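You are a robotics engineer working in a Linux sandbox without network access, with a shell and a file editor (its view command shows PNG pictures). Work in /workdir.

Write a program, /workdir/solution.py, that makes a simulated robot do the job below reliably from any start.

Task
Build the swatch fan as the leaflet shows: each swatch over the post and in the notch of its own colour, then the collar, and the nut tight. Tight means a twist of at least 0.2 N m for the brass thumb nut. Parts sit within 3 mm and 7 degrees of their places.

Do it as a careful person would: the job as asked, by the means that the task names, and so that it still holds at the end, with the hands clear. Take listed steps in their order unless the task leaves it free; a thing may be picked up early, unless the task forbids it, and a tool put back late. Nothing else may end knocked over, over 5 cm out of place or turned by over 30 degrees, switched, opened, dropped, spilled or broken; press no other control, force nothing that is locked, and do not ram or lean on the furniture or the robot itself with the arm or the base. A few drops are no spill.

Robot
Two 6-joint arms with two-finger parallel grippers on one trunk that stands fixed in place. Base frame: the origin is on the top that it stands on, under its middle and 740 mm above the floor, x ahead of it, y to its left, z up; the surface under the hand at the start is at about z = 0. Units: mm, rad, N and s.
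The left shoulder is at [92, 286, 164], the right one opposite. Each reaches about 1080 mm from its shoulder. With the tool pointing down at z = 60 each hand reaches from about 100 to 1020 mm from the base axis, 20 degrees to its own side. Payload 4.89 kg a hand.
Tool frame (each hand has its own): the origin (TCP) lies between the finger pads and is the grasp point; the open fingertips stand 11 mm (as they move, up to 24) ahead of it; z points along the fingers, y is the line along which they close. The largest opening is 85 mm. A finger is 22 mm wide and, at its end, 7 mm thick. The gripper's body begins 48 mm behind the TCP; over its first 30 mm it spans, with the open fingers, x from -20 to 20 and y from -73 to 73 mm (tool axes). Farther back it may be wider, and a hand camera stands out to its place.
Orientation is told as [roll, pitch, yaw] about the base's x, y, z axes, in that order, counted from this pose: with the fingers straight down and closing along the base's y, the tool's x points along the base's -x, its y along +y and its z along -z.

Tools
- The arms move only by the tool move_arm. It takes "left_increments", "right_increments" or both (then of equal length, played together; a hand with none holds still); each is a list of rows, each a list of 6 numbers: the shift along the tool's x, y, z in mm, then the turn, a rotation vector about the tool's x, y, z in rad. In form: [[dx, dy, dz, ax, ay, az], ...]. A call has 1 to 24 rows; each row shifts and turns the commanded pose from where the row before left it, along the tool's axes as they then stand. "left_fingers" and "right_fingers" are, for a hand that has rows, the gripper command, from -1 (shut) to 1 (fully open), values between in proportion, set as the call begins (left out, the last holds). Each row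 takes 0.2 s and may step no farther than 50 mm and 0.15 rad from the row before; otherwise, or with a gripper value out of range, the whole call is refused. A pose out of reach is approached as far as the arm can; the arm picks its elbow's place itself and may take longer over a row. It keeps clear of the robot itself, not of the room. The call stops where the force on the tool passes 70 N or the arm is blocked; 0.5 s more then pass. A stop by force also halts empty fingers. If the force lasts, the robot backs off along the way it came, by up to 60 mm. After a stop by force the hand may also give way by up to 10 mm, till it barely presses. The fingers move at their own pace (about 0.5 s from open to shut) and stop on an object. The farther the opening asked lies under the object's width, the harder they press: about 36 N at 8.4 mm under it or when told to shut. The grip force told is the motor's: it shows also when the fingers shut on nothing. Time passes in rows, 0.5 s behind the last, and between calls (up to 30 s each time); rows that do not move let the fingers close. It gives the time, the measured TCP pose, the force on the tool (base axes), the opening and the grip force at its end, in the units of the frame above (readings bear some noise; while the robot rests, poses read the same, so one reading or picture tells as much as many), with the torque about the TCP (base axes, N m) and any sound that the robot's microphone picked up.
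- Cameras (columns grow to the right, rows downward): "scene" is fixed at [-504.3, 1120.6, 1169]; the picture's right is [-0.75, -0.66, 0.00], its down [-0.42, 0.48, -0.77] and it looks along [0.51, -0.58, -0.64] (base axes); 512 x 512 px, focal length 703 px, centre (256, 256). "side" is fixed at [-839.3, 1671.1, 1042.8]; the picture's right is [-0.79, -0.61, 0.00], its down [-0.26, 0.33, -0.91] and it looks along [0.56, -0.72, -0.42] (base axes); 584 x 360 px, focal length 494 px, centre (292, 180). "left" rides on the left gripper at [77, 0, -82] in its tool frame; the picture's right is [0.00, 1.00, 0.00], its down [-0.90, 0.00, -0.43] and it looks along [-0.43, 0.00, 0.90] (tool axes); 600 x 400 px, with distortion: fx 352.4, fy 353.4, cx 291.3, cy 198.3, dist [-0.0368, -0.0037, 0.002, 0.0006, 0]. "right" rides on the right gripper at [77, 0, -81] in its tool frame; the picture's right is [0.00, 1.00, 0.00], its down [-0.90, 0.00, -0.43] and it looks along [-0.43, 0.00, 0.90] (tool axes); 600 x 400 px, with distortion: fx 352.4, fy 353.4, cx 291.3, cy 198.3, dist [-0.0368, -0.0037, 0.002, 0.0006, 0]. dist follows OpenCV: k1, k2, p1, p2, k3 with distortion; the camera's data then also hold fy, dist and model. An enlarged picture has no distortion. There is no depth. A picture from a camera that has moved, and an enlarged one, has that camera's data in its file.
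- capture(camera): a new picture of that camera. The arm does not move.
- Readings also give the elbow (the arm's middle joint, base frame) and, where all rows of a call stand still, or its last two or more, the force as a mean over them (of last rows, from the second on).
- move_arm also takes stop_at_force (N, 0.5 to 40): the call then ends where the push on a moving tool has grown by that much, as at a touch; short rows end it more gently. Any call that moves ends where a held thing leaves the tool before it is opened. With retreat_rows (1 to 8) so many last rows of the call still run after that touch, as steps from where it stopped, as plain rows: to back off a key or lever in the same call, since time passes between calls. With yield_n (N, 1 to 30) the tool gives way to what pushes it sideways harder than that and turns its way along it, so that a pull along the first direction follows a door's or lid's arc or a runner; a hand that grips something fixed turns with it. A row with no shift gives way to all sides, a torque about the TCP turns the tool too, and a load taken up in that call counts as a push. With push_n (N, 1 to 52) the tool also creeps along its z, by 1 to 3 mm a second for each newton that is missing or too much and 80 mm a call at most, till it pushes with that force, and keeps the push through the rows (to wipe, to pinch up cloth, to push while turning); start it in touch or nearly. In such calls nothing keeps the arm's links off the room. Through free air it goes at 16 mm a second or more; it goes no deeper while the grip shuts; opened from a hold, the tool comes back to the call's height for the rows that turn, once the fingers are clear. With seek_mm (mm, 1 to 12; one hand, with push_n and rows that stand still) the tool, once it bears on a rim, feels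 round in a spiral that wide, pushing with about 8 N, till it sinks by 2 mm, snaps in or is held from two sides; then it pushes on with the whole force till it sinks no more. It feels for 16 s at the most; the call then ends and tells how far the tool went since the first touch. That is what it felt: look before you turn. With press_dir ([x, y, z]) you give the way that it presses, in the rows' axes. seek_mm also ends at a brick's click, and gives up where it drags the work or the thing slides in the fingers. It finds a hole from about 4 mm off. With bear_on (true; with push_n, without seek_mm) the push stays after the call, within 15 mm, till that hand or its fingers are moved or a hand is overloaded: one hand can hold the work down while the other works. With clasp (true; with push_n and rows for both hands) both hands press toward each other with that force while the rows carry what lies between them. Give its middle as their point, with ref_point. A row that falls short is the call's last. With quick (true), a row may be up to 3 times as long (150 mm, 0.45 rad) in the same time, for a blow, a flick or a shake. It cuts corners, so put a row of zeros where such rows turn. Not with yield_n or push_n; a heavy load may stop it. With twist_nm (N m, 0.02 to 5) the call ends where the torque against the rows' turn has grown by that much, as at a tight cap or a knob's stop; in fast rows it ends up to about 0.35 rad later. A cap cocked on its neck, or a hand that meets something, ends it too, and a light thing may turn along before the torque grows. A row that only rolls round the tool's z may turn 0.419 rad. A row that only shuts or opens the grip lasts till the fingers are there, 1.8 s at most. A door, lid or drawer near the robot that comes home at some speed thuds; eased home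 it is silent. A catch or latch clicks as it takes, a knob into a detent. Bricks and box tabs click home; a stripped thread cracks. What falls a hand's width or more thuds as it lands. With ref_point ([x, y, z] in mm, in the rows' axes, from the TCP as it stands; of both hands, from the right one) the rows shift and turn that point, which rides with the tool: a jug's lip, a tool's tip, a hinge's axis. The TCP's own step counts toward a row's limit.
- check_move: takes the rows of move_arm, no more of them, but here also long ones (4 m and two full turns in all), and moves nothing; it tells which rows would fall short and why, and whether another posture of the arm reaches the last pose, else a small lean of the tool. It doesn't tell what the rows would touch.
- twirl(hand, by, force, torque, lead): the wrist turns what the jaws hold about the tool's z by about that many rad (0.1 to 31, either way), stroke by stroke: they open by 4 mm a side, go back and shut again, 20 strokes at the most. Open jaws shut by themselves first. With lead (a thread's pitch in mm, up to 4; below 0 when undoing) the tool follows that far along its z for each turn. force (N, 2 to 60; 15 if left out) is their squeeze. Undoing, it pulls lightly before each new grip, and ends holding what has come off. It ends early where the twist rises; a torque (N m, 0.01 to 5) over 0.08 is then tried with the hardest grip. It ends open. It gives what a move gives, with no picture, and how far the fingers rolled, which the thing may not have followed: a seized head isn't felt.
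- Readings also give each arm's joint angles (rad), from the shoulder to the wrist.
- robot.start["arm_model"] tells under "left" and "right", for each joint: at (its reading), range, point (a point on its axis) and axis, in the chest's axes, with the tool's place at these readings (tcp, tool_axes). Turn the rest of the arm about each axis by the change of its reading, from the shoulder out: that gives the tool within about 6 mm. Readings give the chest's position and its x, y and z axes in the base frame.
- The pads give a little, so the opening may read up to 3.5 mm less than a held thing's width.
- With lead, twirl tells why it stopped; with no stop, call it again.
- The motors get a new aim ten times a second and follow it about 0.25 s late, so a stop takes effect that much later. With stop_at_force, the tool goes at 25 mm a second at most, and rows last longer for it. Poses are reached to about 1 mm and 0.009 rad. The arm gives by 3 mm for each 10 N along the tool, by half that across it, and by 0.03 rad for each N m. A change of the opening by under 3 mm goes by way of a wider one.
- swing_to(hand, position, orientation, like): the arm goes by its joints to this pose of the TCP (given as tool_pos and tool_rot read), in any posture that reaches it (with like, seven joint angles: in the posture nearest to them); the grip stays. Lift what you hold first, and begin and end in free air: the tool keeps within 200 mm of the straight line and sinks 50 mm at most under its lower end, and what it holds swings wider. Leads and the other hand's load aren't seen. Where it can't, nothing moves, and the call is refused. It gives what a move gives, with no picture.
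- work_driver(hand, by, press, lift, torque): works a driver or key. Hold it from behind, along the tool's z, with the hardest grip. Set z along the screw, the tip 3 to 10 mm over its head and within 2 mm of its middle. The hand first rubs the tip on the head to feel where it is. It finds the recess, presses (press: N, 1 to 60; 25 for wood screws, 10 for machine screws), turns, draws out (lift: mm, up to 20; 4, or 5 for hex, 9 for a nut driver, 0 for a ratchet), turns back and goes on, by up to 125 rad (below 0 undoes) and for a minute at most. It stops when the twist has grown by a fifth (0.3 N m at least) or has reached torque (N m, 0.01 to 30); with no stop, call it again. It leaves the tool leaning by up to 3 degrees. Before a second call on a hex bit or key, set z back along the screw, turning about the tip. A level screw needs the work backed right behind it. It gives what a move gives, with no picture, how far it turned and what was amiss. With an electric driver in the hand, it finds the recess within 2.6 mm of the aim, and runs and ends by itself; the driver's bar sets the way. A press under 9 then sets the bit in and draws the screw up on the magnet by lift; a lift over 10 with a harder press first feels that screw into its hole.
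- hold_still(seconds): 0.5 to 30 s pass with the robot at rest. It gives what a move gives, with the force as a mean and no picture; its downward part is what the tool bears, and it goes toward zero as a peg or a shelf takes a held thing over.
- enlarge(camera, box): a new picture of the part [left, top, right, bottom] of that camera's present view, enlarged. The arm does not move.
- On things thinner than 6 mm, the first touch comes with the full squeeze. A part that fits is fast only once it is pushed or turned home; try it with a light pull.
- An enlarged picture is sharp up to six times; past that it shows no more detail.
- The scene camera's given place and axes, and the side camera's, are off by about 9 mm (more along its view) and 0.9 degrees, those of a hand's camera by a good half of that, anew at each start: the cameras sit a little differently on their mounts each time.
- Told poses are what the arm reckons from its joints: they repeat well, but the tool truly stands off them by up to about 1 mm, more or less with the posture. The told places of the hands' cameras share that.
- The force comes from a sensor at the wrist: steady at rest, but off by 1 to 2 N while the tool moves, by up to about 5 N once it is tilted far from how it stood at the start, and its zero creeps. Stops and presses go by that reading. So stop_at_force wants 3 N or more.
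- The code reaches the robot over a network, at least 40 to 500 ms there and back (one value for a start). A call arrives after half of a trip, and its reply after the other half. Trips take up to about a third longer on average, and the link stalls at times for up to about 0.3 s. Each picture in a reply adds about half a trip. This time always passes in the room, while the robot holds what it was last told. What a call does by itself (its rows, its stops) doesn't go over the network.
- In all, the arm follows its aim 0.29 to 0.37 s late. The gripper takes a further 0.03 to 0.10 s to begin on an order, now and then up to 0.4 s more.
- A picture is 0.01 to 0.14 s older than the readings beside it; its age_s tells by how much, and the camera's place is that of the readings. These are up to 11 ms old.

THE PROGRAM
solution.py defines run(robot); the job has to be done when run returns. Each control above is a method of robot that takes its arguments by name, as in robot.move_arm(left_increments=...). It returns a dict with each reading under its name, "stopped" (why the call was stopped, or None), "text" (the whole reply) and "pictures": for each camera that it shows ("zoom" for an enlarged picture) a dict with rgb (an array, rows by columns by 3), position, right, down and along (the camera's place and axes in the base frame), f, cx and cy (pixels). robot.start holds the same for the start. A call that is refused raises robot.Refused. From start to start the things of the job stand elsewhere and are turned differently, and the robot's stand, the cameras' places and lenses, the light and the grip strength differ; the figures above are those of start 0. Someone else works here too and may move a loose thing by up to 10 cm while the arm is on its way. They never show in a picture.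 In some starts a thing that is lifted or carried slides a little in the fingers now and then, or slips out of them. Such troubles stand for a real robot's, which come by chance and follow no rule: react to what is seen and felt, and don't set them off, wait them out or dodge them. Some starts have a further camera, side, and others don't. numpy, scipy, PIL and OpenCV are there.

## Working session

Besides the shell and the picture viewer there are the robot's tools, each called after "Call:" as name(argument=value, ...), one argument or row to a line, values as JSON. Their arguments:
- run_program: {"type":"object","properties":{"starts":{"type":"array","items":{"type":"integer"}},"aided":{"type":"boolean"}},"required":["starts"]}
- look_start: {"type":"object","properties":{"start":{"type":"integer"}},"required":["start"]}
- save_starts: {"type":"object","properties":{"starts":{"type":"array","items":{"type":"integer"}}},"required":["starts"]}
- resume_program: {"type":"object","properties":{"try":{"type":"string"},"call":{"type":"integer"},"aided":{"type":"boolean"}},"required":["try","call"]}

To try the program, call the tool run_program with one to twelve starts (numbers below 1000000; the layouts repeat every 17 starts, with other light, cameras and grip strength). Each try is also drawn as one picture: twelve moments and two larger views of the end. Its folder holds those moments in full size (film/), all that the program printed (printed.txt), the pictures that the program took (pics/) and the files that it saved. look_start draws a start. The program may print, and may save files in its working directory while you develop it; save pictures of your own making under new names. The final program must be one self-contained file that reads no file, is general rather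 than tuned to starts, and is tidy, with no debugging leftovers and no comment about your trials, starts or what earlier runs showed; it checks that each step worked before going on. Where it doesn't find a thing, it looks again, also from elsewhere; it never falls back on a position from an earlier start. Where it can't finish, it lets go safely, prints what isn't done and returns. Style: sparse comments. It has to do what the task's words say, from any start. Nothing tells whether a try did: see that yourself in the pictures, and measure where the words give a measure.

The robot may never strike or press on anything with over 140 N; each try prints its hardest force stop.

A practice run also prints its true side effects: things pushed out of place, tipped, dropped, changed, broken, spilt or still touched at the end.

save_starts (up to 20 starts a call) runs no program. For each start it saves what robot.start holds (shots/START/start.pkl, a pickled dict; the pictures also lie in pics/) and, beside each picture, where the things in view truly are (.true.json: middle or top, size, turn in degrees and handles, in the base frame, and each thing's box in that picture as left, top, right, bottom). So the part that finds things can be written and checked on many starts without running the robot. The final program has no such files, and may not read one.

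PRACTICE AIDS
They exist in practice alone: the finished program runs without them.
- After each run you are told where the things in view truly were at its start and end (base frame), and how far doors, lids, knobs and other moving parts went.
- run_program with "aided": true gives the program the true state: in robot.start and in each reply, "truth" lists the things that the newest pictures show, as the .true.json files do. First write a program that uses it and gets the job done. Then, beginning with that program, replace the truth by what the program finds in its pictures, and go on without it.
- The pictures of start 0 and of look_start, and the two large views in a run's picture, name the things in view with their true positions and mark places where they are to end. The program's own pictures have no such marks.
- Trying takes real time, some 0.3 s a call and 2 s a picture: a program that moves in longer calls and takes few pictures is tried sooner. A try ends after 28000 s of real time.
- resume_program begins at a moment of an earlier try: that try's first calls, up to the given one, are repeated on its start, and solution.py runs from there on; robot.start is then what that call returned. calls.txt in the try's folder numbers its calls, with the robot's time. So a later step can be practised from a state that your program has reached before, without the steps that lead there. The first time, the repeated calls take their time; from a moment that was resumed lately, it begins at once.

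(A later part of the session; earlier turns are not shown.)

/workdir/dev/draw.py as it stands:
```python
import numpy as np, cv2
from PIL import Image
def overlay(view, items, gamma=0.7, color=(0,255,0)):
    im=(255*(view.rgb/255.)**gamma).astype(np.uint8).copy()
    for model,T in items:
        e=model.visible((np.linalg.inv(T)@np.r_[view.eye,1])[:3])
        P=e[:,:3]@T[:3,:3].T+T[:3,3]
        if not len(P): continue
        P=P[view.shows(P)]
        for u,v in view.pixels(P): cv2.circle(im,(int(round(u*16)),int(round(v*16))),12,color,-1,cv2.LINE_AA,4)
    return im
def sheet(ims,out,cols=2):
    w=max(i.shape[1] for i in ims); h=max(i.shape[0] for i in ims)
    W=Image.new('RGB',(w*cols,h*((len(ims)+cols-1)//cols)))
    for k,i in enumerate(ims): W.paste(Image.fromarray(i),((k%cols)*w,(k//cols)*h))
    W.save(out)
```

```bash
cd /workdir; cat dev/things.py dev/hooks.py dev/off.py dev/resume.py dev/mk.py
```

```text
class Thing:
    """T is where it was last seen; outline is what a close-up of it has to show."""

    spread = np.array([4, 4, 4, 0.05, 0.05, 0.05])
    pivot = (0, 0, 0)
    yaws = [0.0]
    sure = 0.35

    def __init__(self, name, model, outline):
        self.name, self.model, self.outline = name, model, np.array(outline, float)
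        self.T = None
        self.ruled_out = []

    def points(self):
        return carry(self.T, self.outline)

    def spot(self, views, allowed, taken):
        """Its rough pose from its colours, or None."""
        found = []
        for heights, tilt in self.lies:
            found.append(search(views, self.probes, heights, tilt, allowed))
            if found[-1][1] > 0.72:
                break
        T, score = best(found)
        return T if score > 0.5 else None

    def guesses(self, views):
        middle = self.points().mean(0)
        found = [search(views, self.probes, *lie, lambda p: norm(p - middle, axis=-1) < 90) for lie in self.lies]
        found = [T for T, score in found if score > 0.35]
        return found + [P for T in found for P, _ in slide(views[-1], self.model, depths(views[-1], T, 12), 6, keep=2)]

    def resembles(self, views, T):
        x = np.r_[T[:3, 3], Rotation.from_matrix(T[:3, :3]).as_euler("ZYX")]
        return likeness(views, self.probes, x[None])[0] > 0.25

    def near(self, views, T, spread, reach=4.0):
        """Its pose and the quality of the fit, where it is known to within reach (mm)."""
        slid = slide(views[-1], self.model, [T @ frame(about_z(yaw)) for yaw in self.yaws], reach)
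        return best(fit(views, self.model, P, spread, (2, 1.2, 0.7, 0.4, 0.3), self.pivot) for P in [T] + [P for P, _ in slid])

    def match(self, views, scene):
        """Its pose in these close-ups and the quality of the fit, 0 where it is not in them."""
        among = [view.among(scene) for view in views]
        spread = self.spread * ([1, 1, 1, 0.1, 0.1, 1] if len(views) == 1 else 1)
        T, quality = self.near(among, self.T, spread)
        if quality < self.sure + 0.15 or not self.resembles(views, T):
            fits = [fit(among, self.model, P, spread, pivot=self.pivot) for P in self.guesses(views)]
            T, quality = best(f for f in fits + [(T, quality)] if self.resembles(views, f[0]))
        for x in np.random.default_rng(0).normal(size=(8, 6)) * spread * 0.4:
            if 0 < quality < self.sure + 0.15:
                start = T @ frame(pos=self.pivot) @ nudge(x) @ frame(pos=-np.array(self.pivot))
                T, quality = best([(T, quality), fit(among, self.model, start, spread, pivot=self.pivot)])
        return T, quality


def depths(view, T, span):
    return [shifted(T, d * unit(T[:3, 3] - view.eye)) for d in np.arange(-span, span + 1, 6)]


class Stand(Thing):
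    spread = np.array([4, 4, 4, 0.03, 0.03, 0.04])
    pivot = (35, 0, 20)
    lies = [((-1, 8), 0)]
    sure = 0.2

    def __init__(self):
        super().__init__("stand", stand_model(), [(-30, 0, 0), (43, 95, 0), (43, -95, 0), (105, 0, 0), (0, 0, POST)])
        self.probes = stand_probes()
        self.top = post_model().solid(ring(12, 10), ring(12, BOSS))

    def take(self, part):
        edges = self.model.edges
        edges[(norm(edges[:, :2], axis=1) < 11.5) & (edges[:, 2] < part.seat[2, 3] + 0.1), 13] *= 0.05
        self.model.add(part.model, part.seat, 0.5)
        self.top = post_model().add(part.model, part.seat)


class Part(Thing):
    """A grip pinches it at one of pinches, with the fingertips depth beyond; seat is its place on the stand."""

    def grips(self, leans=(0.0, 0.25, -0.25, 0.5, -0.5, 0.75, -0.75)):
        """Tool poses in its own frame, each with how awkward it is."""
        for i, pinch in enumerate(self.pinches):
            for yaw in self.grip_yaws:
                for lean in leans:
                    grip = frame(tool_rot(yaw, lean), pinch) @ frame(pos=[0, 0, self.depth - tip_ahead(self.width)])
                    tool = (self.T @ grip)[:3, :3]
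                    yield grip, 2 * i + 6 * abs(lean) + 8 * max(0, tilt_of(-tool[:, 2]) - 0.3) + 10 * abs(tool[2, 1])


class Swatch(Part):
    width, depth = 12.0, 3.3
    pinches = [(r, 0, 2.3) for r in (30, 42, 54, 20)]
    grip_yaws, seat_yaws = [0.0, math.pi], [0.0]
    pivot = (30, 0, 2)
    spread = np.array([4, 4, 4, 0.1, 0.05, 0.05])
    lies = [((12, 17), 0), ((0, 75), 0.7)]

    def __init__(self, k):
        super().__init__(COLOURS[k] + " swatch", swatch_model(), [(-11, 0, 0), (133, 0, 0)])
        self.probes, self.seat = swatch_probes(COLOURS[k]), notch_frame(k, BOSS + HUB * k)

    def sits(self, off):
        hub, stem = carry(off, [(0, 0, 0), (77, 0, 0)])
        return norm(hub[:2]) < 2 and abs(hub[2]) < 2.5 and abs(stem[1]) < 2 and abs(stem[2]) < 2.5


class Washer(Part):
    """The collar or the nut: round, with a hole through its middle."""

    grip_yaws = seat_yaws = list(np.arange(12) * math.pi / 6)

    def __init__(self, name, model, height):
        super().__init__(name, model, ring(13, height / 2, 4))
        self.height, self.pivot = height, (0, 0, height / 2)

    def resembles(self, views, T):
        return True

    def stances(self, top):
        leans = [np.zeros(3)] + list(ring(0.65, 0, 8))
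        return [frame(turn(lean), top) @ frame(pos=[0, 0, -self.height]) for lean in leans]

    def brass(self, view, T):
        u, v = np.clip(view.pixels(carry(T, ring(8, self.height))), 0, view.size - 1).astype(int).T
        return view.tints[v, u, TINTS.index("brass")].mean()

    def spot(self, views, allowed, taken):
        found = []
        for view in views:
            for place in holes(view, BOARD + self.height):
                known = [view.on_level(view.pixels(p), place[2]) for p in taken + self.ruled_out]
                if allowed(place) and all(norm(p - place) > 16 for p in known):
                    for T, score in slide(view, self.model, self.stances(place), 2):
                        found.append((T, score + self.shine * self.brass(view, T)))
        T, score = best(found)
        return T if score > 0.28 else None

    def guesses(self, views):
        top = frame(pos=carry(self.T, (0, 0, self.height)))
        return [P for view in views
                for P, _ in slide(view, self.model, [T for at in depths(view, top, 48) for T in self.stances(at[:3, 3])], 14, 5)]

    def sits(self, off):
        return norm(off[:2, 3]) < 2 and self.sunk < off[2, 3] < 2.2 and tilt_of(off[:3, 2]) < 0.14


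class Collar(Washer):
    width, depth, pinches = 22.0, 2.5, [(0, 0, 4)]
    spread = np.array([4, 4, 4, 0.08, 0.08, 1e-4])
    seat, sunk, shine = frame(pos=[0, 0, BOSS + 6 * HUB]), -2.5, -0.3

    def __init__(self):
        super().__init__("collar", washer_model(8), 8.0)


class Nut(Washer):
    width, depth, pinches = 25.0, 5.5, [(0, 0, 8.5)]
    spread = np.array([4, 4, 4, 0.08, 0.08, 0.3])
    yaws = list(np.radians([0, 5, 10, 15, -10, -5]))
    seat, sunk, shine = frame(pos=[0, 0, 62]), -8.5, 0.3

    def __init__(self):
        super().__init__("nut", nut_model(), 13.0)


# ---- dev hooks ----
import pickle, time, traceback
from PIL import Image
exec(open("/workdir/dev/draw.py").read())
np.set_printoptions(precision=2, suppress=True, linewidth=200)
DEV = dict(n=0, truth={}, calls=0, t=0.0, job=None)
def six(T): return f"{T[:3,3]} {np.degrees(rotvec(T[:3,:3]))}"
def log(*a): print(f"[{DEV['calls']} {DEV['t']:.0f}s]", *a)
class Spy:
    def __init__(s, r): s.r = r; s.start = r.start; s.Refused = r.Refused
    def __getattr__(s, n):
        def f(**k):
            DEV["calls"] += 1
            o = getattr(s.r, n)(**k)
            DEV["t"] = o.get("t", DEV["t"])
            if n in ("capture", "enlarge"): DEV["truth"].update({t["name"]: t for t in o.get("truth", [])})
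            if o.get("stopped") and "force on the tool changed" not in o["stopped"]: log("STOP", n, o["stopped"][:200])
            if n == "check_move" and "fall short" in o["text"] and VERBOSE > 1: log("check", o["text"][:260].replace("\n", " | "))
            return o
        return f
VERBOSE = 1
def err(thing, T):
    key = {"collar": "steel collar", "nut": "brass thumb nut", "stand": "swatch stand"}.get(thing.name, thing.name)
    t = DEV["truth"].get(key)
    if t is None or T is None: return ""
    c = (36.5, 0, 34) if thing.name == "stand" else (61, 0, 3) if "swatch" in thing.name else (0, 0, thing.height / 2)
    return f"err {carry(T, c) - t['centre']}"
def save(views, items, tag):
    DEV["n"] += 1
    sheet([overlay(v, items) for v in views], f"dbg_{DEV['n']:03d}_{tag.split()[0]}.jpg", len(views))
def wrap_(cls, name):
    def deco(g):
        f = getattr(cls, name)
        setattr(cls, name, lambda *a, **k: g(f, *a, **k))
    return deco
@wrap_(Thing, "match")
def _(f, s, views, scene):
    t0 = time.process_time(); T0 = s.T; T, q = f(s, views, scene)
    save([v.among(scene) for v in views], [(s.model, T0 if T is None else T)], s.name + f"_m{len(views)}")
    log(f"#{DEV['n']} match {s.name} x{len(views)} q={q:.2f}", six(T) if T is not None else None, err(s, T), f"cpu {time.process_time()-t0:.1f}")
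    if len(views) > 1 or q < s.sure + 0.1: pickle.dump((s.name, T0, T, q, dict(DEV['truth']), {t.name: t.T for t in DEV['job'].known()}, [{k: x for k, x in v.__dict__.items() if k not in ("smooth", "tints", "cover")} | {"solids": v.cover.solids} for v in views], scene.solids), open(f"m_{DEV['n']:03d}.pkl", "wb"))
    return T, q
_near = Thing.near
def near_(s, views, T, spread, reach=4.0):
    P, q = _near(s, views, T, spread, reach)
    who = traceback.extract_stack()[-2].name
    if who in ("approach", "sight"):
        save(views, [(s.model, P)], s.name.split()[0] + "_" + who); log(f"#{DEV['n']} {who} {s.name} q={q:.2f} moved", six(inv(T) @ P))
    return P, q
Thing.near = near_
@wrap_(Job, "find")
def _(f, s, things, views):
    t0 = time.process_time(); m = f(s, things, views)
    log("find", len(views), "views; missing", [t.name for t in m], [(t.name, err(t, t.T) or t.T[:3, 3]) for t in things if t not in m], f"cpu {time.process_time()-t0:.1f}"); return m
@wrap_(Arm, "find_camera")
def _(f, s):
    f(s); log("camera", s.side, round(s.camera_fit, 2), six(inv(s.nominal) @ s.camera))
@wrap_(Job, "plan")
def _(f, s, part, grips):
    t0 = time.process_time(); arm, grip = f(s, part, grips); log("plan", part.name, arm.side, "berth", s.berth, six(grip @ frame(DOWN)), f"twist {arm.twist(part.T @ grip):.2f} cpu {time.process_time()-t0:.1f}"); return arm, grip
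@wrap_(Arm, "play")
def _(f, s, poses, *a, **k):
    ok = f(s, poses, *a, **k); job = DEV["job"]
    if "stop_at_force" in k and s.load: log("   down", (inv(job.stand.T @ s.load.seat) @ s.pose @ s.held)[:3, 3], "free" if ok else "stop")
    elif not ok: log("   not arrived", s.side, apart(s.pose, poses[-1]) if poses else "", (s.reply["stopped"] or "")[:150])
    return ok
for cls_ in (Swatch, Washer):
    @wrap_(cls_, "sits")
    def _(f, s, off):
        ok = f(s, off)
        if norm(off[:3, 3]) < 25: log("sits", s.name, ok, six(off))
        return ok
@wrap_(Job, "set_down")
def _(f, s, arm):
    log("set down", arm.load.name, six(arm.held)); return f(s, arm)
@wrap_(Job, "__init__")
def _(f, s, robot):
    f(s, robot); DEV["job"] = s
def dump_state(job, name):
    pickle.dump(dict(things={t.name: t.T for t in [job.stand] + job.swatches + [job.collar, job.nut]}, loose=[t.name for t in job.loose], seen=job.seen, homes=job.homes,
        arms=[{k: getattr(a, k) for k in ("aim", "bias", "camera", "nominal", "camera_fit", "camera_wanted", "room", "front", "white")} for a in job.arms],
        lens=[{k: x for k, x in a.lens.__dict__.items() if k in ("f", "c", "size")} for a in job.arms], active=job.arms.index(job.active), calls=DEV["calls"]), open(name, "wb"))
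@wrap_(Job, "mount")
def _(f, s, part):
    log("=====", part.name); dump_state(s, f"state_{part.name.split()[0]}.pkl"); f(s, part)
    if part is s.nut: dump_state(s, "state_screw.pkl")
@wrap_(Arm, "twirl")
def _(f, s, *a):
    r = f(s, *a); log("twirl", s.side, s.reply.get("fingers rolled"), s.reply.get("strokes"), s.reply["stopped"], f"twist {s.twist(s.pose):.2f}"); return r
@wrap_(Arm, "wrench")
def _(f, s, *a):
    c = DEV["calls"]; r = f(s, *a); log("wrench", a, round(r, 3), "calls", DEV["calls"] - c); return r
@wrap_(Job, "pick")
def _(f, s, part):
    f(s, part); log("   holding", s.active.width, "grip N", s.active.reply[s.active.side + "_gripper_force"])
@wrap_(Job, "review")
def _(f, s):
    old = Thing.resembles
    def res(t, views, T):
        if t is not s.stand: log("review", t.name, likeness(views, t.probes, np.r_[T[:3, 3], Rotation.from_matrix(T[:3, :3]).as_euler("ZYX")][None]))
        return old(t, views, T)
    Thing.resembles = res; f(s)
_run = run
def run(robot):
    import builtins, io
    out, real = open("log.txt", "w"), builtins.print
    def quiet(*a, **k):
        real(*a, **k, file=out); out.flush()
        if not str(a[0]).startswith("["): real(f"[{DEV['calls']}]", *a, **k)
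    globals()["print"] = quiet
    _run(Spy(robot)); log("end; cpu", round(time.process_time()))
import json,pickle
for f in ("core","arm","parts","things","job","draw"): exec(open(f"/workdir/dev/{f}.py").read())
np.set_printoptions(precision=2, suppress=True, linewidth=160)
def load(path):
    d=json.load(open(path[:-4]+".json")); d["rgb"]=np.array(Image.open(path).convert("RGB")); return d
import glob
def survey(s):
    A=pickle.load(open(glob.glob(f"/workdir/runs/02[12]_start{s}/survey.pkl")[0],"rb")); V=[]; truth={}
    for a in A:
        v=View(a["pic"],a["mount"]); v.cover=Model().add(hand_model(a["width"]),a["pose"]); v.side=a["side"]; V.append(v)
        truth.update({t["name"]:t for t in a["truth"]})
    return V,truth
def truth_pose(t):
    c=np.array(t["centre"]); R=about_z(math.radians(t["yaw"]+90))
    if t["name"]=="swatch stand": return frame(R,c-36.5*R[:,0]-[0,0,34])
    if t["name"].endswith("swatch"): return frame(R,c-61*R[:,0]-[0,0,3])
    return frame(R,c-[0,0,t["size"][2]/2])


def restore(robot, state, start):
    """A Job as it was at a saved state of an earlier try."""
    S = pickle.load(open(state, "rb")); first = pickle.load(open(f"/workdir/shots/{start % 17}/start.pkl", "rb"))
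    robot = Spy(robot); now = robot.r.start
    robot.start = {**first, **{k: v for k, v in now.items() if k not in ("pictures", "arm_model")}}
    job = Job(robot); DEV["calls"] = S["calls"]; DEV["n"] = 500
    for t in [job.stand] + job.loose: t.T = S["things"][t.name]
    for t in list(job.loose):
        if t.name not in S["loose"]: job.loose.remove(t); job.stand.take(t)
    job.seen, job.homes, job.active = S["seen"], S["homes"], job.arms[S["active"]]
    for a, d, l in zip(job.arms, S["arms"], S["lens"]):
        a.__dict__.update(d); a.lens.__dict__.update(l); a.read(robot.start)
    return robot, job
import sys
parts=["core","arm","parts","things","job"]+(["hooks"] if "-d" in sys.argv else [])+[a for a in sys.argv[1:] if not a.startswith("-")]
s="".join(open(f"/workdir/dev/{p}.py").read() for p in parts)
open("/workdir/solution.py","w").write(s); compile(s,"solution.py","exec"); print(len(s.splitlines()),"lines")
```

```bash
cd /workdir; cat dev/job.py
```

```text
TIGHT = 0.2


class Job:
    def __init__(self, robot):
        self.arms = [Arm(robot, side) for side in ("left", "right")]
        self.stand, self.collar, self.nut = Stand(), Collar(), Nut()
        self.swatches = [Swatch(k) for k in range(len(COLOURS))]
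        self.loose = self.swatches + [self.collar, self.nut]
        self.seen = np.zeros((0, 3))
        self.homes = []
        self.active, self.berth = self.arms[1], 0

    def known(self, *without):
        return [t for t in [self.stand] + self.loose if t.T is not None and t not in without]

    def scene(self, *without):
        scene = Model()
        for thing in self.known(*without):
            if not any(arm.load is thing for arm in self.arms):
                scene.add(thing.model, thing.T, 0)
        return scene

    def bound(self, things):
        """Widens the room for the arms to where things of the job have been seen."""
        self.seen = np.vstack([self.seen] + [thing.points() for thing in things])
        for arm, spare in zip(self.arms, (500, 200)):
            arm.front = self.seen[:, 0].max() + 15
            arm.room = max(5.0, np.max(arm.out * (self.seen[:, 1] - arm.base[1])) + spare)

    def use(self, arm, berth=0):
        self.arms[arm is self.arms[0]].park(berth)
        self.active, self.berth = arm, berth

    def by_handiness(self, y):
        return sorted(self.arms, key=lambda arm: -arm.out * y - 100 * (arm is self.active) - 2000 * bool(arm.load))

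    def draw_back(self):
        for arm in sorted(self.arms, key=lambda arm: arm.out * arm.pose[1, 3]):
            x, y, z = arm.pose[:3, 3]
            arm.play([frame(arm.pose[:3, :3], [at, y, min(z, CEILING)]) for at in (x, min(x, 350))])
            arm.park()

    def survey(self, things, attempt=0):
        """Looks over the work top for these things, going on outward as far as things of the job lie."""
        missing, views, visited = list(things), [], []
        low, high = (f(self.seen[:, 1]) for f in (min, max)) if len(self.seen) else (-350, 350)
        stations = [low + 150, high - 150] if attempt % 2 == 0 else [(low + high) / 2, low + 50, high - 50]
        while stations and missing:
            visited.append(y := stations.pop(0))
            arm = self.arms[bool(y < 0)]
            self.use(arm)
            for x, z, pitch in ((330, 290, 0.0), (280, 265, 0.55)):
                yaws = np.array([0, math.pi / 2 * arm.out * (pitch == 0)])[::1 - 2 * (attempt % 2)]
                if arm.reach_any([frame(tool_rot(yaw, pitch), [x + d, y, z]) for d in (0, 60, 120) for yaw in yaws]):
                    arm.ready()
                    views.append(arm.look())
            if not stations:
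                missing = self.find(missing, views)
                ends = [f(self.seen[:, 1]) for f in (min, max)] if len(self.seen) else [-500, 500]
                stations = [y for y in ends if all(abs(y - done) > 100 for done in visited)]

    def find(self, things, views):
        """Sets the rough poses of the things that these views show, and returns the others."""
        missing = []
        for thing in things:
            washer = isinstance(thing, Washer)
            limit = self.arms[0].front + 70 if washer else 900
            T = None
            if not (washer and any(isinstance(other, Swatch) for other in missing)):
                T = thing.spot(views, lambda p: p[..., 0] < limit, self.holes_taken(thing))
            if T is None:
                missing.append(thing)
            else:
                thing.T = T
                if not washer:
                    self.bound([thing])
        return missing

    def holes_taken(self, thing):
        return [carry(t.T, (0, 0, getattr(t, "height", HUB))) for t in self.known(thing, self.stand)]

    def face(self, thing, unlike=None):
        """Brings a hand's camera to bear on this thing."""
        target = thing.points().mean(0)
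        for arm in self.by_handiness(target[1]):
            poses = arm.viewpoints(target, unlike=unlike)
            if poses:
                self.use(arm)
                if arm.reach_any(poses):
                    arm.ready()
                    return arm
        raise Setback(f"no hand gets a view of the {thing.name}")

    def inspect(self, thing, unlike=None):
        """Measures the pose of a thing from two sides; returns the views, and whether it is there."""
        arm, scene, last = self.face(thing, unlike), self.scene(thing), thing.T
        views = [arm.look(thing.points(), 25)]
        T, quality = thing.match(views, scene)
        if quality < thing.sure:
            middle = thing.points().mean(0)
            T = thing.spot([arm.look()], lambda p: norm((p - middle)[..., :2], axis=-1) < 170, self.holes_taken(thing))
            if T is not None:
                thing.T = T
                views = [arm.look(thing.points(), 25)]
                T, quality = thing.match(views, scene)
        if quality > 0.7 * thing.sure:
            thing.T = T
            arm = self.face(thing, views[0])
            views.append(arm.look(thing.points(), 25))
            T, quality = thing.match(views, scene)
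        thing.T = last
        if len(views) < 2 or quality < thing.sure:
            return views, False
        if thing is self.stand:
            for part in self.known(thing):
                if self.at_post(part):
                    part.T = T @ inv(last) @ part.T
        thing.T = T
        self.bound([thing])
        if thing is not self.stand and self.at_post(thing):
            among = [view.among(self.scene(self.stand)) for view in views]
            S, quality = fit(among, self.stand.model, self.stand.T, [2, 2, 2, 0.002, 0.002, 0.02], pivot=(0, 0, 30))
            self.stand.T = S if quality > self.stand.sure else self.stand.T
        return views, True

    def at_post(self, part):
        return norm(carry(inv(self.stand.T), part.T[:3, 3])[:2]) < 12

    def locate(self, thing):
        views = [None]
        for attempt in range(4):
            if attempt >= 2 or thing.T is None:
                self.survey([thing], attempt)
            if thing.T is not None:
                views, there = self.inspect(thing, views[0])
                if there:
                    return views
                thing.ruled_out += [thing.points().mean(0)] * (attempt > 0)
        thing.ruled_out = []
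        raise Setback(f"the {thing.name} is nowhere to be seen")

    def way_in(self, part, held, yaw):
        """The tool's poses beside the post, over it and at the seat, for a part held so."""
        seat = self.stand.T @ part.seat @ frame(about_z(yaw))
        over = seat @ frame(pos=[0, 0, POST + 8 - part.seat[2, 3]]) @ inv(held)
        hub = held[0, 3]
        aside = [hub - 40, -24, 0] if hub < -10 else [-max(24, 40 - hub), 0, 0]
        shift = over[:3, :3] @ aside
        return [shifted(over, shift - seat[:3, 2] * (seat[:3, 2] @ shift)), over, seat @ inv(held)]

    def seat_yaws(self, arm, part, held):
        """The turns of the part on the post that this arm's joints allow, the handiest first."""
        if tilt_of(-held[:3, 2]) > 0.3:
            return []
        ways = {yaw: self.way_in(part, held, yaw) for yaw in part.seat_yaws}
        return sorted((yaw for yaw, way in ways.items() if all(map(arm.reaches, way))), key=lambda y: abs(arm.twist(ways[y][0])))

    def seat_yaw(self, arm, part, held):
        for yaw in self.seat_yaws(arm, part, held):
            aside, *rest = self.way_in(part, held, yaw)
            if arm.can(arm.route(arm.aim, aside) + rest):
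                return yaw
        return None

    def clearance(self, scene, tool, width, floor):
        points = carry(tool, hand_points(width) - [0, 0, 2])
        return min(scene.room(points), points[:, 2].min() - floor)

    def plan(self, part, grips):
        """An arm and a grip for this part: one that takes it to the post if there is any, else one to relay it."""
        scene, floor = self.scene(part), min(BOARD, part.T[2, 3])
        grips = [(cost + 5 * max(0, -self.clearance(scene, part.T @ grip, part.width + 12, floor)), grip)
                 for grip, cost in grips]
        for direct, worst in ((True, 8), (False, 40)):
            for arm in self.by_handiness((part.T[1, 3] + self.stand.T[1, 3]) / 2):
                usable = [(cost + 0.3 * abs(arm.twist(part.T @ grip)) + 3 * (grip[0, 0] > 0 and part in self.swatches), grip)
                          for cost, grip in grips if cost < worst and arm.reaches(part.T @ grip)
                          and (not direct or self.seat_yaws(arm, part, inv(grip)))]
                usable = [grip for _, grip in sorted(usable, key=lambda u: u[0])[:14]]
                for berth in range(3 if usable else 0):
                    self.use(arm, berth)
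                    for grip in usable:
                        if (arm.can(arm.route(arm.aim, self.hover(part, grip)) + [part.T @ grip])
                                and (not direct or self.seat_yaw(arm, part, inv(grip)) is not None)):
                            return arm, grip
        raise Setback(f"no hand gets at the {part.name}")

    def hover(self, part, grip, back=30.0):
        return part.T @ grip @ frame(pos=[0, 0, -back])

    def approach(self, part, grips):
        """Brings an open hand round this part, after a last look from just above it."""
        arm, grip = self.plan(part, grips)
        arm.fingers(part.width + 12)
        arm.travel(self.hover(part, grip))
        view = arm.look(carry(part.T, [(0, 0, 0), 1.7 * grip[:3, 3] * [1, 1, 0]]), 20).among(self.scene(part))
        arm.trust(0.7)
        T, quality = part.near([view], part.T, np.minimum(part.spread, [4, 4, 2, 0.01, 0.01, 1]), 10)
        if quality < 0.35:
            raise Setback(f"the {part.name} is no longer where it was")
        part.T = T
        arm.move([self.hover(part, grip, 8)], step=12)
        if not arm.play([part.T @ grip], step=1.5, stop_at_force=4):
            if (inv(arm.pose) @ part.T @ grip)[2, 3] > 2.2:
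                raise Setback(f"the fingers met something beside the {part.name}")
            arm.move([arm.aim @ frame(pos=[0, 0, -0.7])])
        return arm

    def pick(self, part):
        arm = self.approach(part, part.grips())
        held = inv(arm.pose) @ part.T
        arm.fingers(0)
        if abs(arm.width - part.width) > 3:
            arm.fingers(part.width + 12)
            raise Setback(f"the fingers did not get hold of the {part.name}")
        arm.load, arm.held = part, held
        arm.rise(self.stand.T[:3, 2])

    def sight(self, arm, part):
        """Measures, from beside the post, how the part sits in the fingers and just where the post stands."""
        stand = self.stand
        marks = np.vstack([(arm.pose @ arm.held)[:3, 3], carry(stand.T, [(0, 0, POST), part.seat[:3, 3]])])
        views = [arm.look(), arm.look(marks, 16)]
        arm.trust(0.5)
        spread = np.minimum(part.spread, [3, 1, 2, 0.03, 0.08, 0.03])
        grip = arm.pose @ frame(pos=[0, 0, tip_ahead(part.width) - part.depth])
        starts = [grip @ nudge([0, 0, 0, 0, a, 0]) @ inv(grip) @ arm.pose @ arm.held for a in (0, 0.1, -0.1, 0.25, -0.25)]
        T, quality = part.near(views, starts[0], spread)
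        if quality < 0.55:
            T, quality = best([(T, quality)] + [part.near(views, P, spread, 8) for P in starts])
        if quality < 0.3:
            raise Setback(f"the {part.name} is not to be made out in the fingers")
        arm.held = inv(arm.pose) @ T
        views = [view.among(Model().add(part.model, T, 0)) for view in views]
        S, _ = stand.near(views, stand.T, [2, 2, 1, 0.001, 0.001, 0.02])
        S, quality = fit(views[1:], stand.top, S, [1, 1, 0.01, 1e-4, 1e-4, 1e-4], (0.6, 0.4, 0.3, 0.3))
        if quality < 0.25:
            raise Setback("the post is no longer where it was")
        stand.T = S

    def thread(self, arm, part, yaw):
        """Lowers the held part over the post to its seat, with a small wiggle wherever it catches."""
        seat = self.stand.T @ part.seat @ frame(about_z(yaw))

        def at(z, x=0.0, y=0.0, spin=0.0):
            return seat @ frame(about_z(spin), [x, y, z]) @ inv(arm.held)

        arm.move([at(POST + 4 - part.seat[2, 3])], step=15)
        caught, catches, way = math.inf, 0, 0.0
        while catches < 6:
            free = arm.play([at(-2)], step=0.8, stop_at_force=4)
            x, y, z = (inv(seat) @ arm.pose @ arm.held)[:3, 3]
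            if free or z < 1.8:
                return seat
            if z < caught - 2:
                caught, catches, way = z, 0, math.atan2(-y, -x)
            catches += 2 if z + part.seat[2, 3] > POST - 2 else 1
            arm.move([at(z - 0.8, math.cos(way), math.sin(way), 0.012 * (-1) ** catches), at(z - 0.8)], step=0.4, swing=0.005)
            way += 2.1
        raise Setback(f"the {part.name} does not go down the post")

    def let_go(self, arm, T):
        part, arm.load = arm.load, None
        part.T = T
        arm.fingers(part.width + 8)
        arm.rise(self.stand.T[:3, 2])

    def spots(self, part):
        """Free places to lay this part down, in the row where the swatches lay, the handiest first."""
        middle = np.mean(self.homes, 0)[:, 3]
        row = [(d, T @ frame(pos=[0 if part in self.swatches else 43, d * np.sign((inv(T) @ middle)[1]), 0]))
               for T in self.homes for d in (0, 70, 120, 170)]
        scene, body = self.scene(part), np.linspace(*part.outline[[0, len(part.outline) // 2]], 12)
        row = [(2 * d + abs(T[1, 3] - self.stand.T[1, 3]), T) for d, T in row if scene.room(carry(T, body)) > 32]
        return [T for _, T in sorted(row, key=lambda r: r[0])]

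    def set_down(self, arm):
        part, scene = arm.load, self.scene()
        for spot in self.spots(part):
            tools = [spot @ frame(about_z(yaw)) @ inv(arm.held) for yaw in part.seat_yaws]
            for tool in sorted(tools, key=lambda T: abs(arm.twist(T))):
                above, below = shifted(tool, 8 * UP), shifted(tool, (-6 - spot[2, 3]) * UP)
                if self.clearance(scene, tool, part.width + 8, spot[2, 3] - 2) > 0 and arm.can(arm.route(arm.aim, above) + [below]):
                    arm.travel(above)
                    arm.play([below], step=1.0, stop_at_force=3)
                    return self.let_go(arm, arm.pose @ arm.held)
        raise Setback(f"there is no place to lay the {part.name} down")

    def deliver(self, arm, part):
        """Takes the held part to its seat, or else lays it down for a better grip; tells which."""
        yaw = self.seat_yaw(arm, part, arm.held)
        if yaw is not None:
            arm.travel(self.way_in(part, arm.held, yaw)[0])
            self.sight(arm, part)
            if tilt_of(-arm.held[:3, 2]) < 0.3:
                self.let_go(arm, self.thread(arm, part, yaw))
                return True
        self.set_down(arm)
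        return False

    def recover(self):
        self.active.rise(self.stand.T[:3, 2])
        self.locate(self.stand)

    def mount(self, part):
        placed, shaken, setbacks = False, False, 0
        for _ in range(16):
            try:
                if shaken:
                    self.recover()
                    shaken = False
                arm = next((arm for arm in self.arms if arm.load), None)
                if arm:
                    self.use(arm, self.berth)
                    placed = self.deliver(arm, part) if setbacks < 3 else self.set_down(arm)
                    continue
                self.locate(part)
                if part.sits(inv(self.stand.T @ part.seat) @ part.T):
                    return
                if placed:
                    raise Setback(f"the {part.name} does not sit in its place")
                self.pick(part)
                setbacks = 0
            except Setback as setback:
                print(f"Trying again: {setback}.")
                placed, shaken, setbacks = False, True, setbacks + 1
        raise Setback(f"the {part.name} could not be put in its place")

    def at_nut(self):
        nut, stand = self.nut, self.stand.T
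        nut.T = frame(stand[:3, :3] @ about_z(yaw_of(stand[:3, :3].T @ nut.T[:3, :3])), nut.T[:3, 3])
        return self.approach(nut, nut.grips([0.0]))

    def screw(self):
        """Runs the nut down the post till the twist rises, and then feels how much it bears."""
        for _ in range(6):
            arm = self.at_nut()
            held = inv(arm.pose) @ self.nut.T
            rose = arm.twirl(15, TIGHT + 0.1)
            self.nut.T = arm.pose @ held
            arm.rise(self.stand.T[:3, 2])
            if rose:
                break
        borne = 0.0
        for push in (0, 6, 6):
            if rose and borne < TIGHT + 0.05:
                arm = self.at_nut()
                borne = max(borne, arm.wrench(TIGHT + 0.07, push))
                arm.rise(self.stand.T[:3, 2])
        return borne

    def tighten(self):
        for _ in range(4):
            self.mount(self.nut)
            try:
                borne = self.screw()
                self.locate(self.nut)
                gap = carry(inv(self.stand.T @ self.collar.seat), self.nut.T[:3, 3])[2] - self.collar.height
                if borne > TIGHT + 0.01 and gap < 2:
                    return borne
                raise Setback(f"the nut bears {borne:.2f} N m and stands {gap:.1f} mm over the collar")
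            except Setback as setback:
                print(f"Trying again: {setback}.")
                self.recover()
        raise Setback("the nut could not be made tight")

    def review(self):
        views = self.locate(self.stand)
        for swatch in self.swatches:
            if not swatch.resembles(views, self.stand.T @ swatch.seat):
                raise Setback(f"the {swatch.name} is not seen in its notch")

    def build(self):
        self.draw_back()
        self.survey([self.stand] + self.loose)
        self.locate(self.stand)
        self.homes = [part.T for part in self.swatches if part.T is not None]
        for part in self.swatches + [self.collar]:
            self.mount(part)
            self.loose.remove(part)
            self.stand.take(part)
        borne = self.tighten()
        self.loose.remove(self.nut)
        self.review()
        return borne

    def stand_down(self):
        for arm in sorted(self.arms, key=lambda arm: arm is not self.active):
            for step in (lambda: arm.rise(UP), lambda: arm.load and self.set_down(arm), arm.park):
                try:
                    step()
                except Setback as setback:
                    print(f"While clearing the hands: {setback}.")


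def run(robot):
    job = Job(robot)
    try:
        print(f"The fan is built, and the nut bore {job.build():.2f} N m.")
    except Setback as setback:
        print(f"Not finished: {setback}. Not done: {', '.join(part.name for part in job.loose) or 'the last check'}.")
    finally:
        job.stand_down()
```

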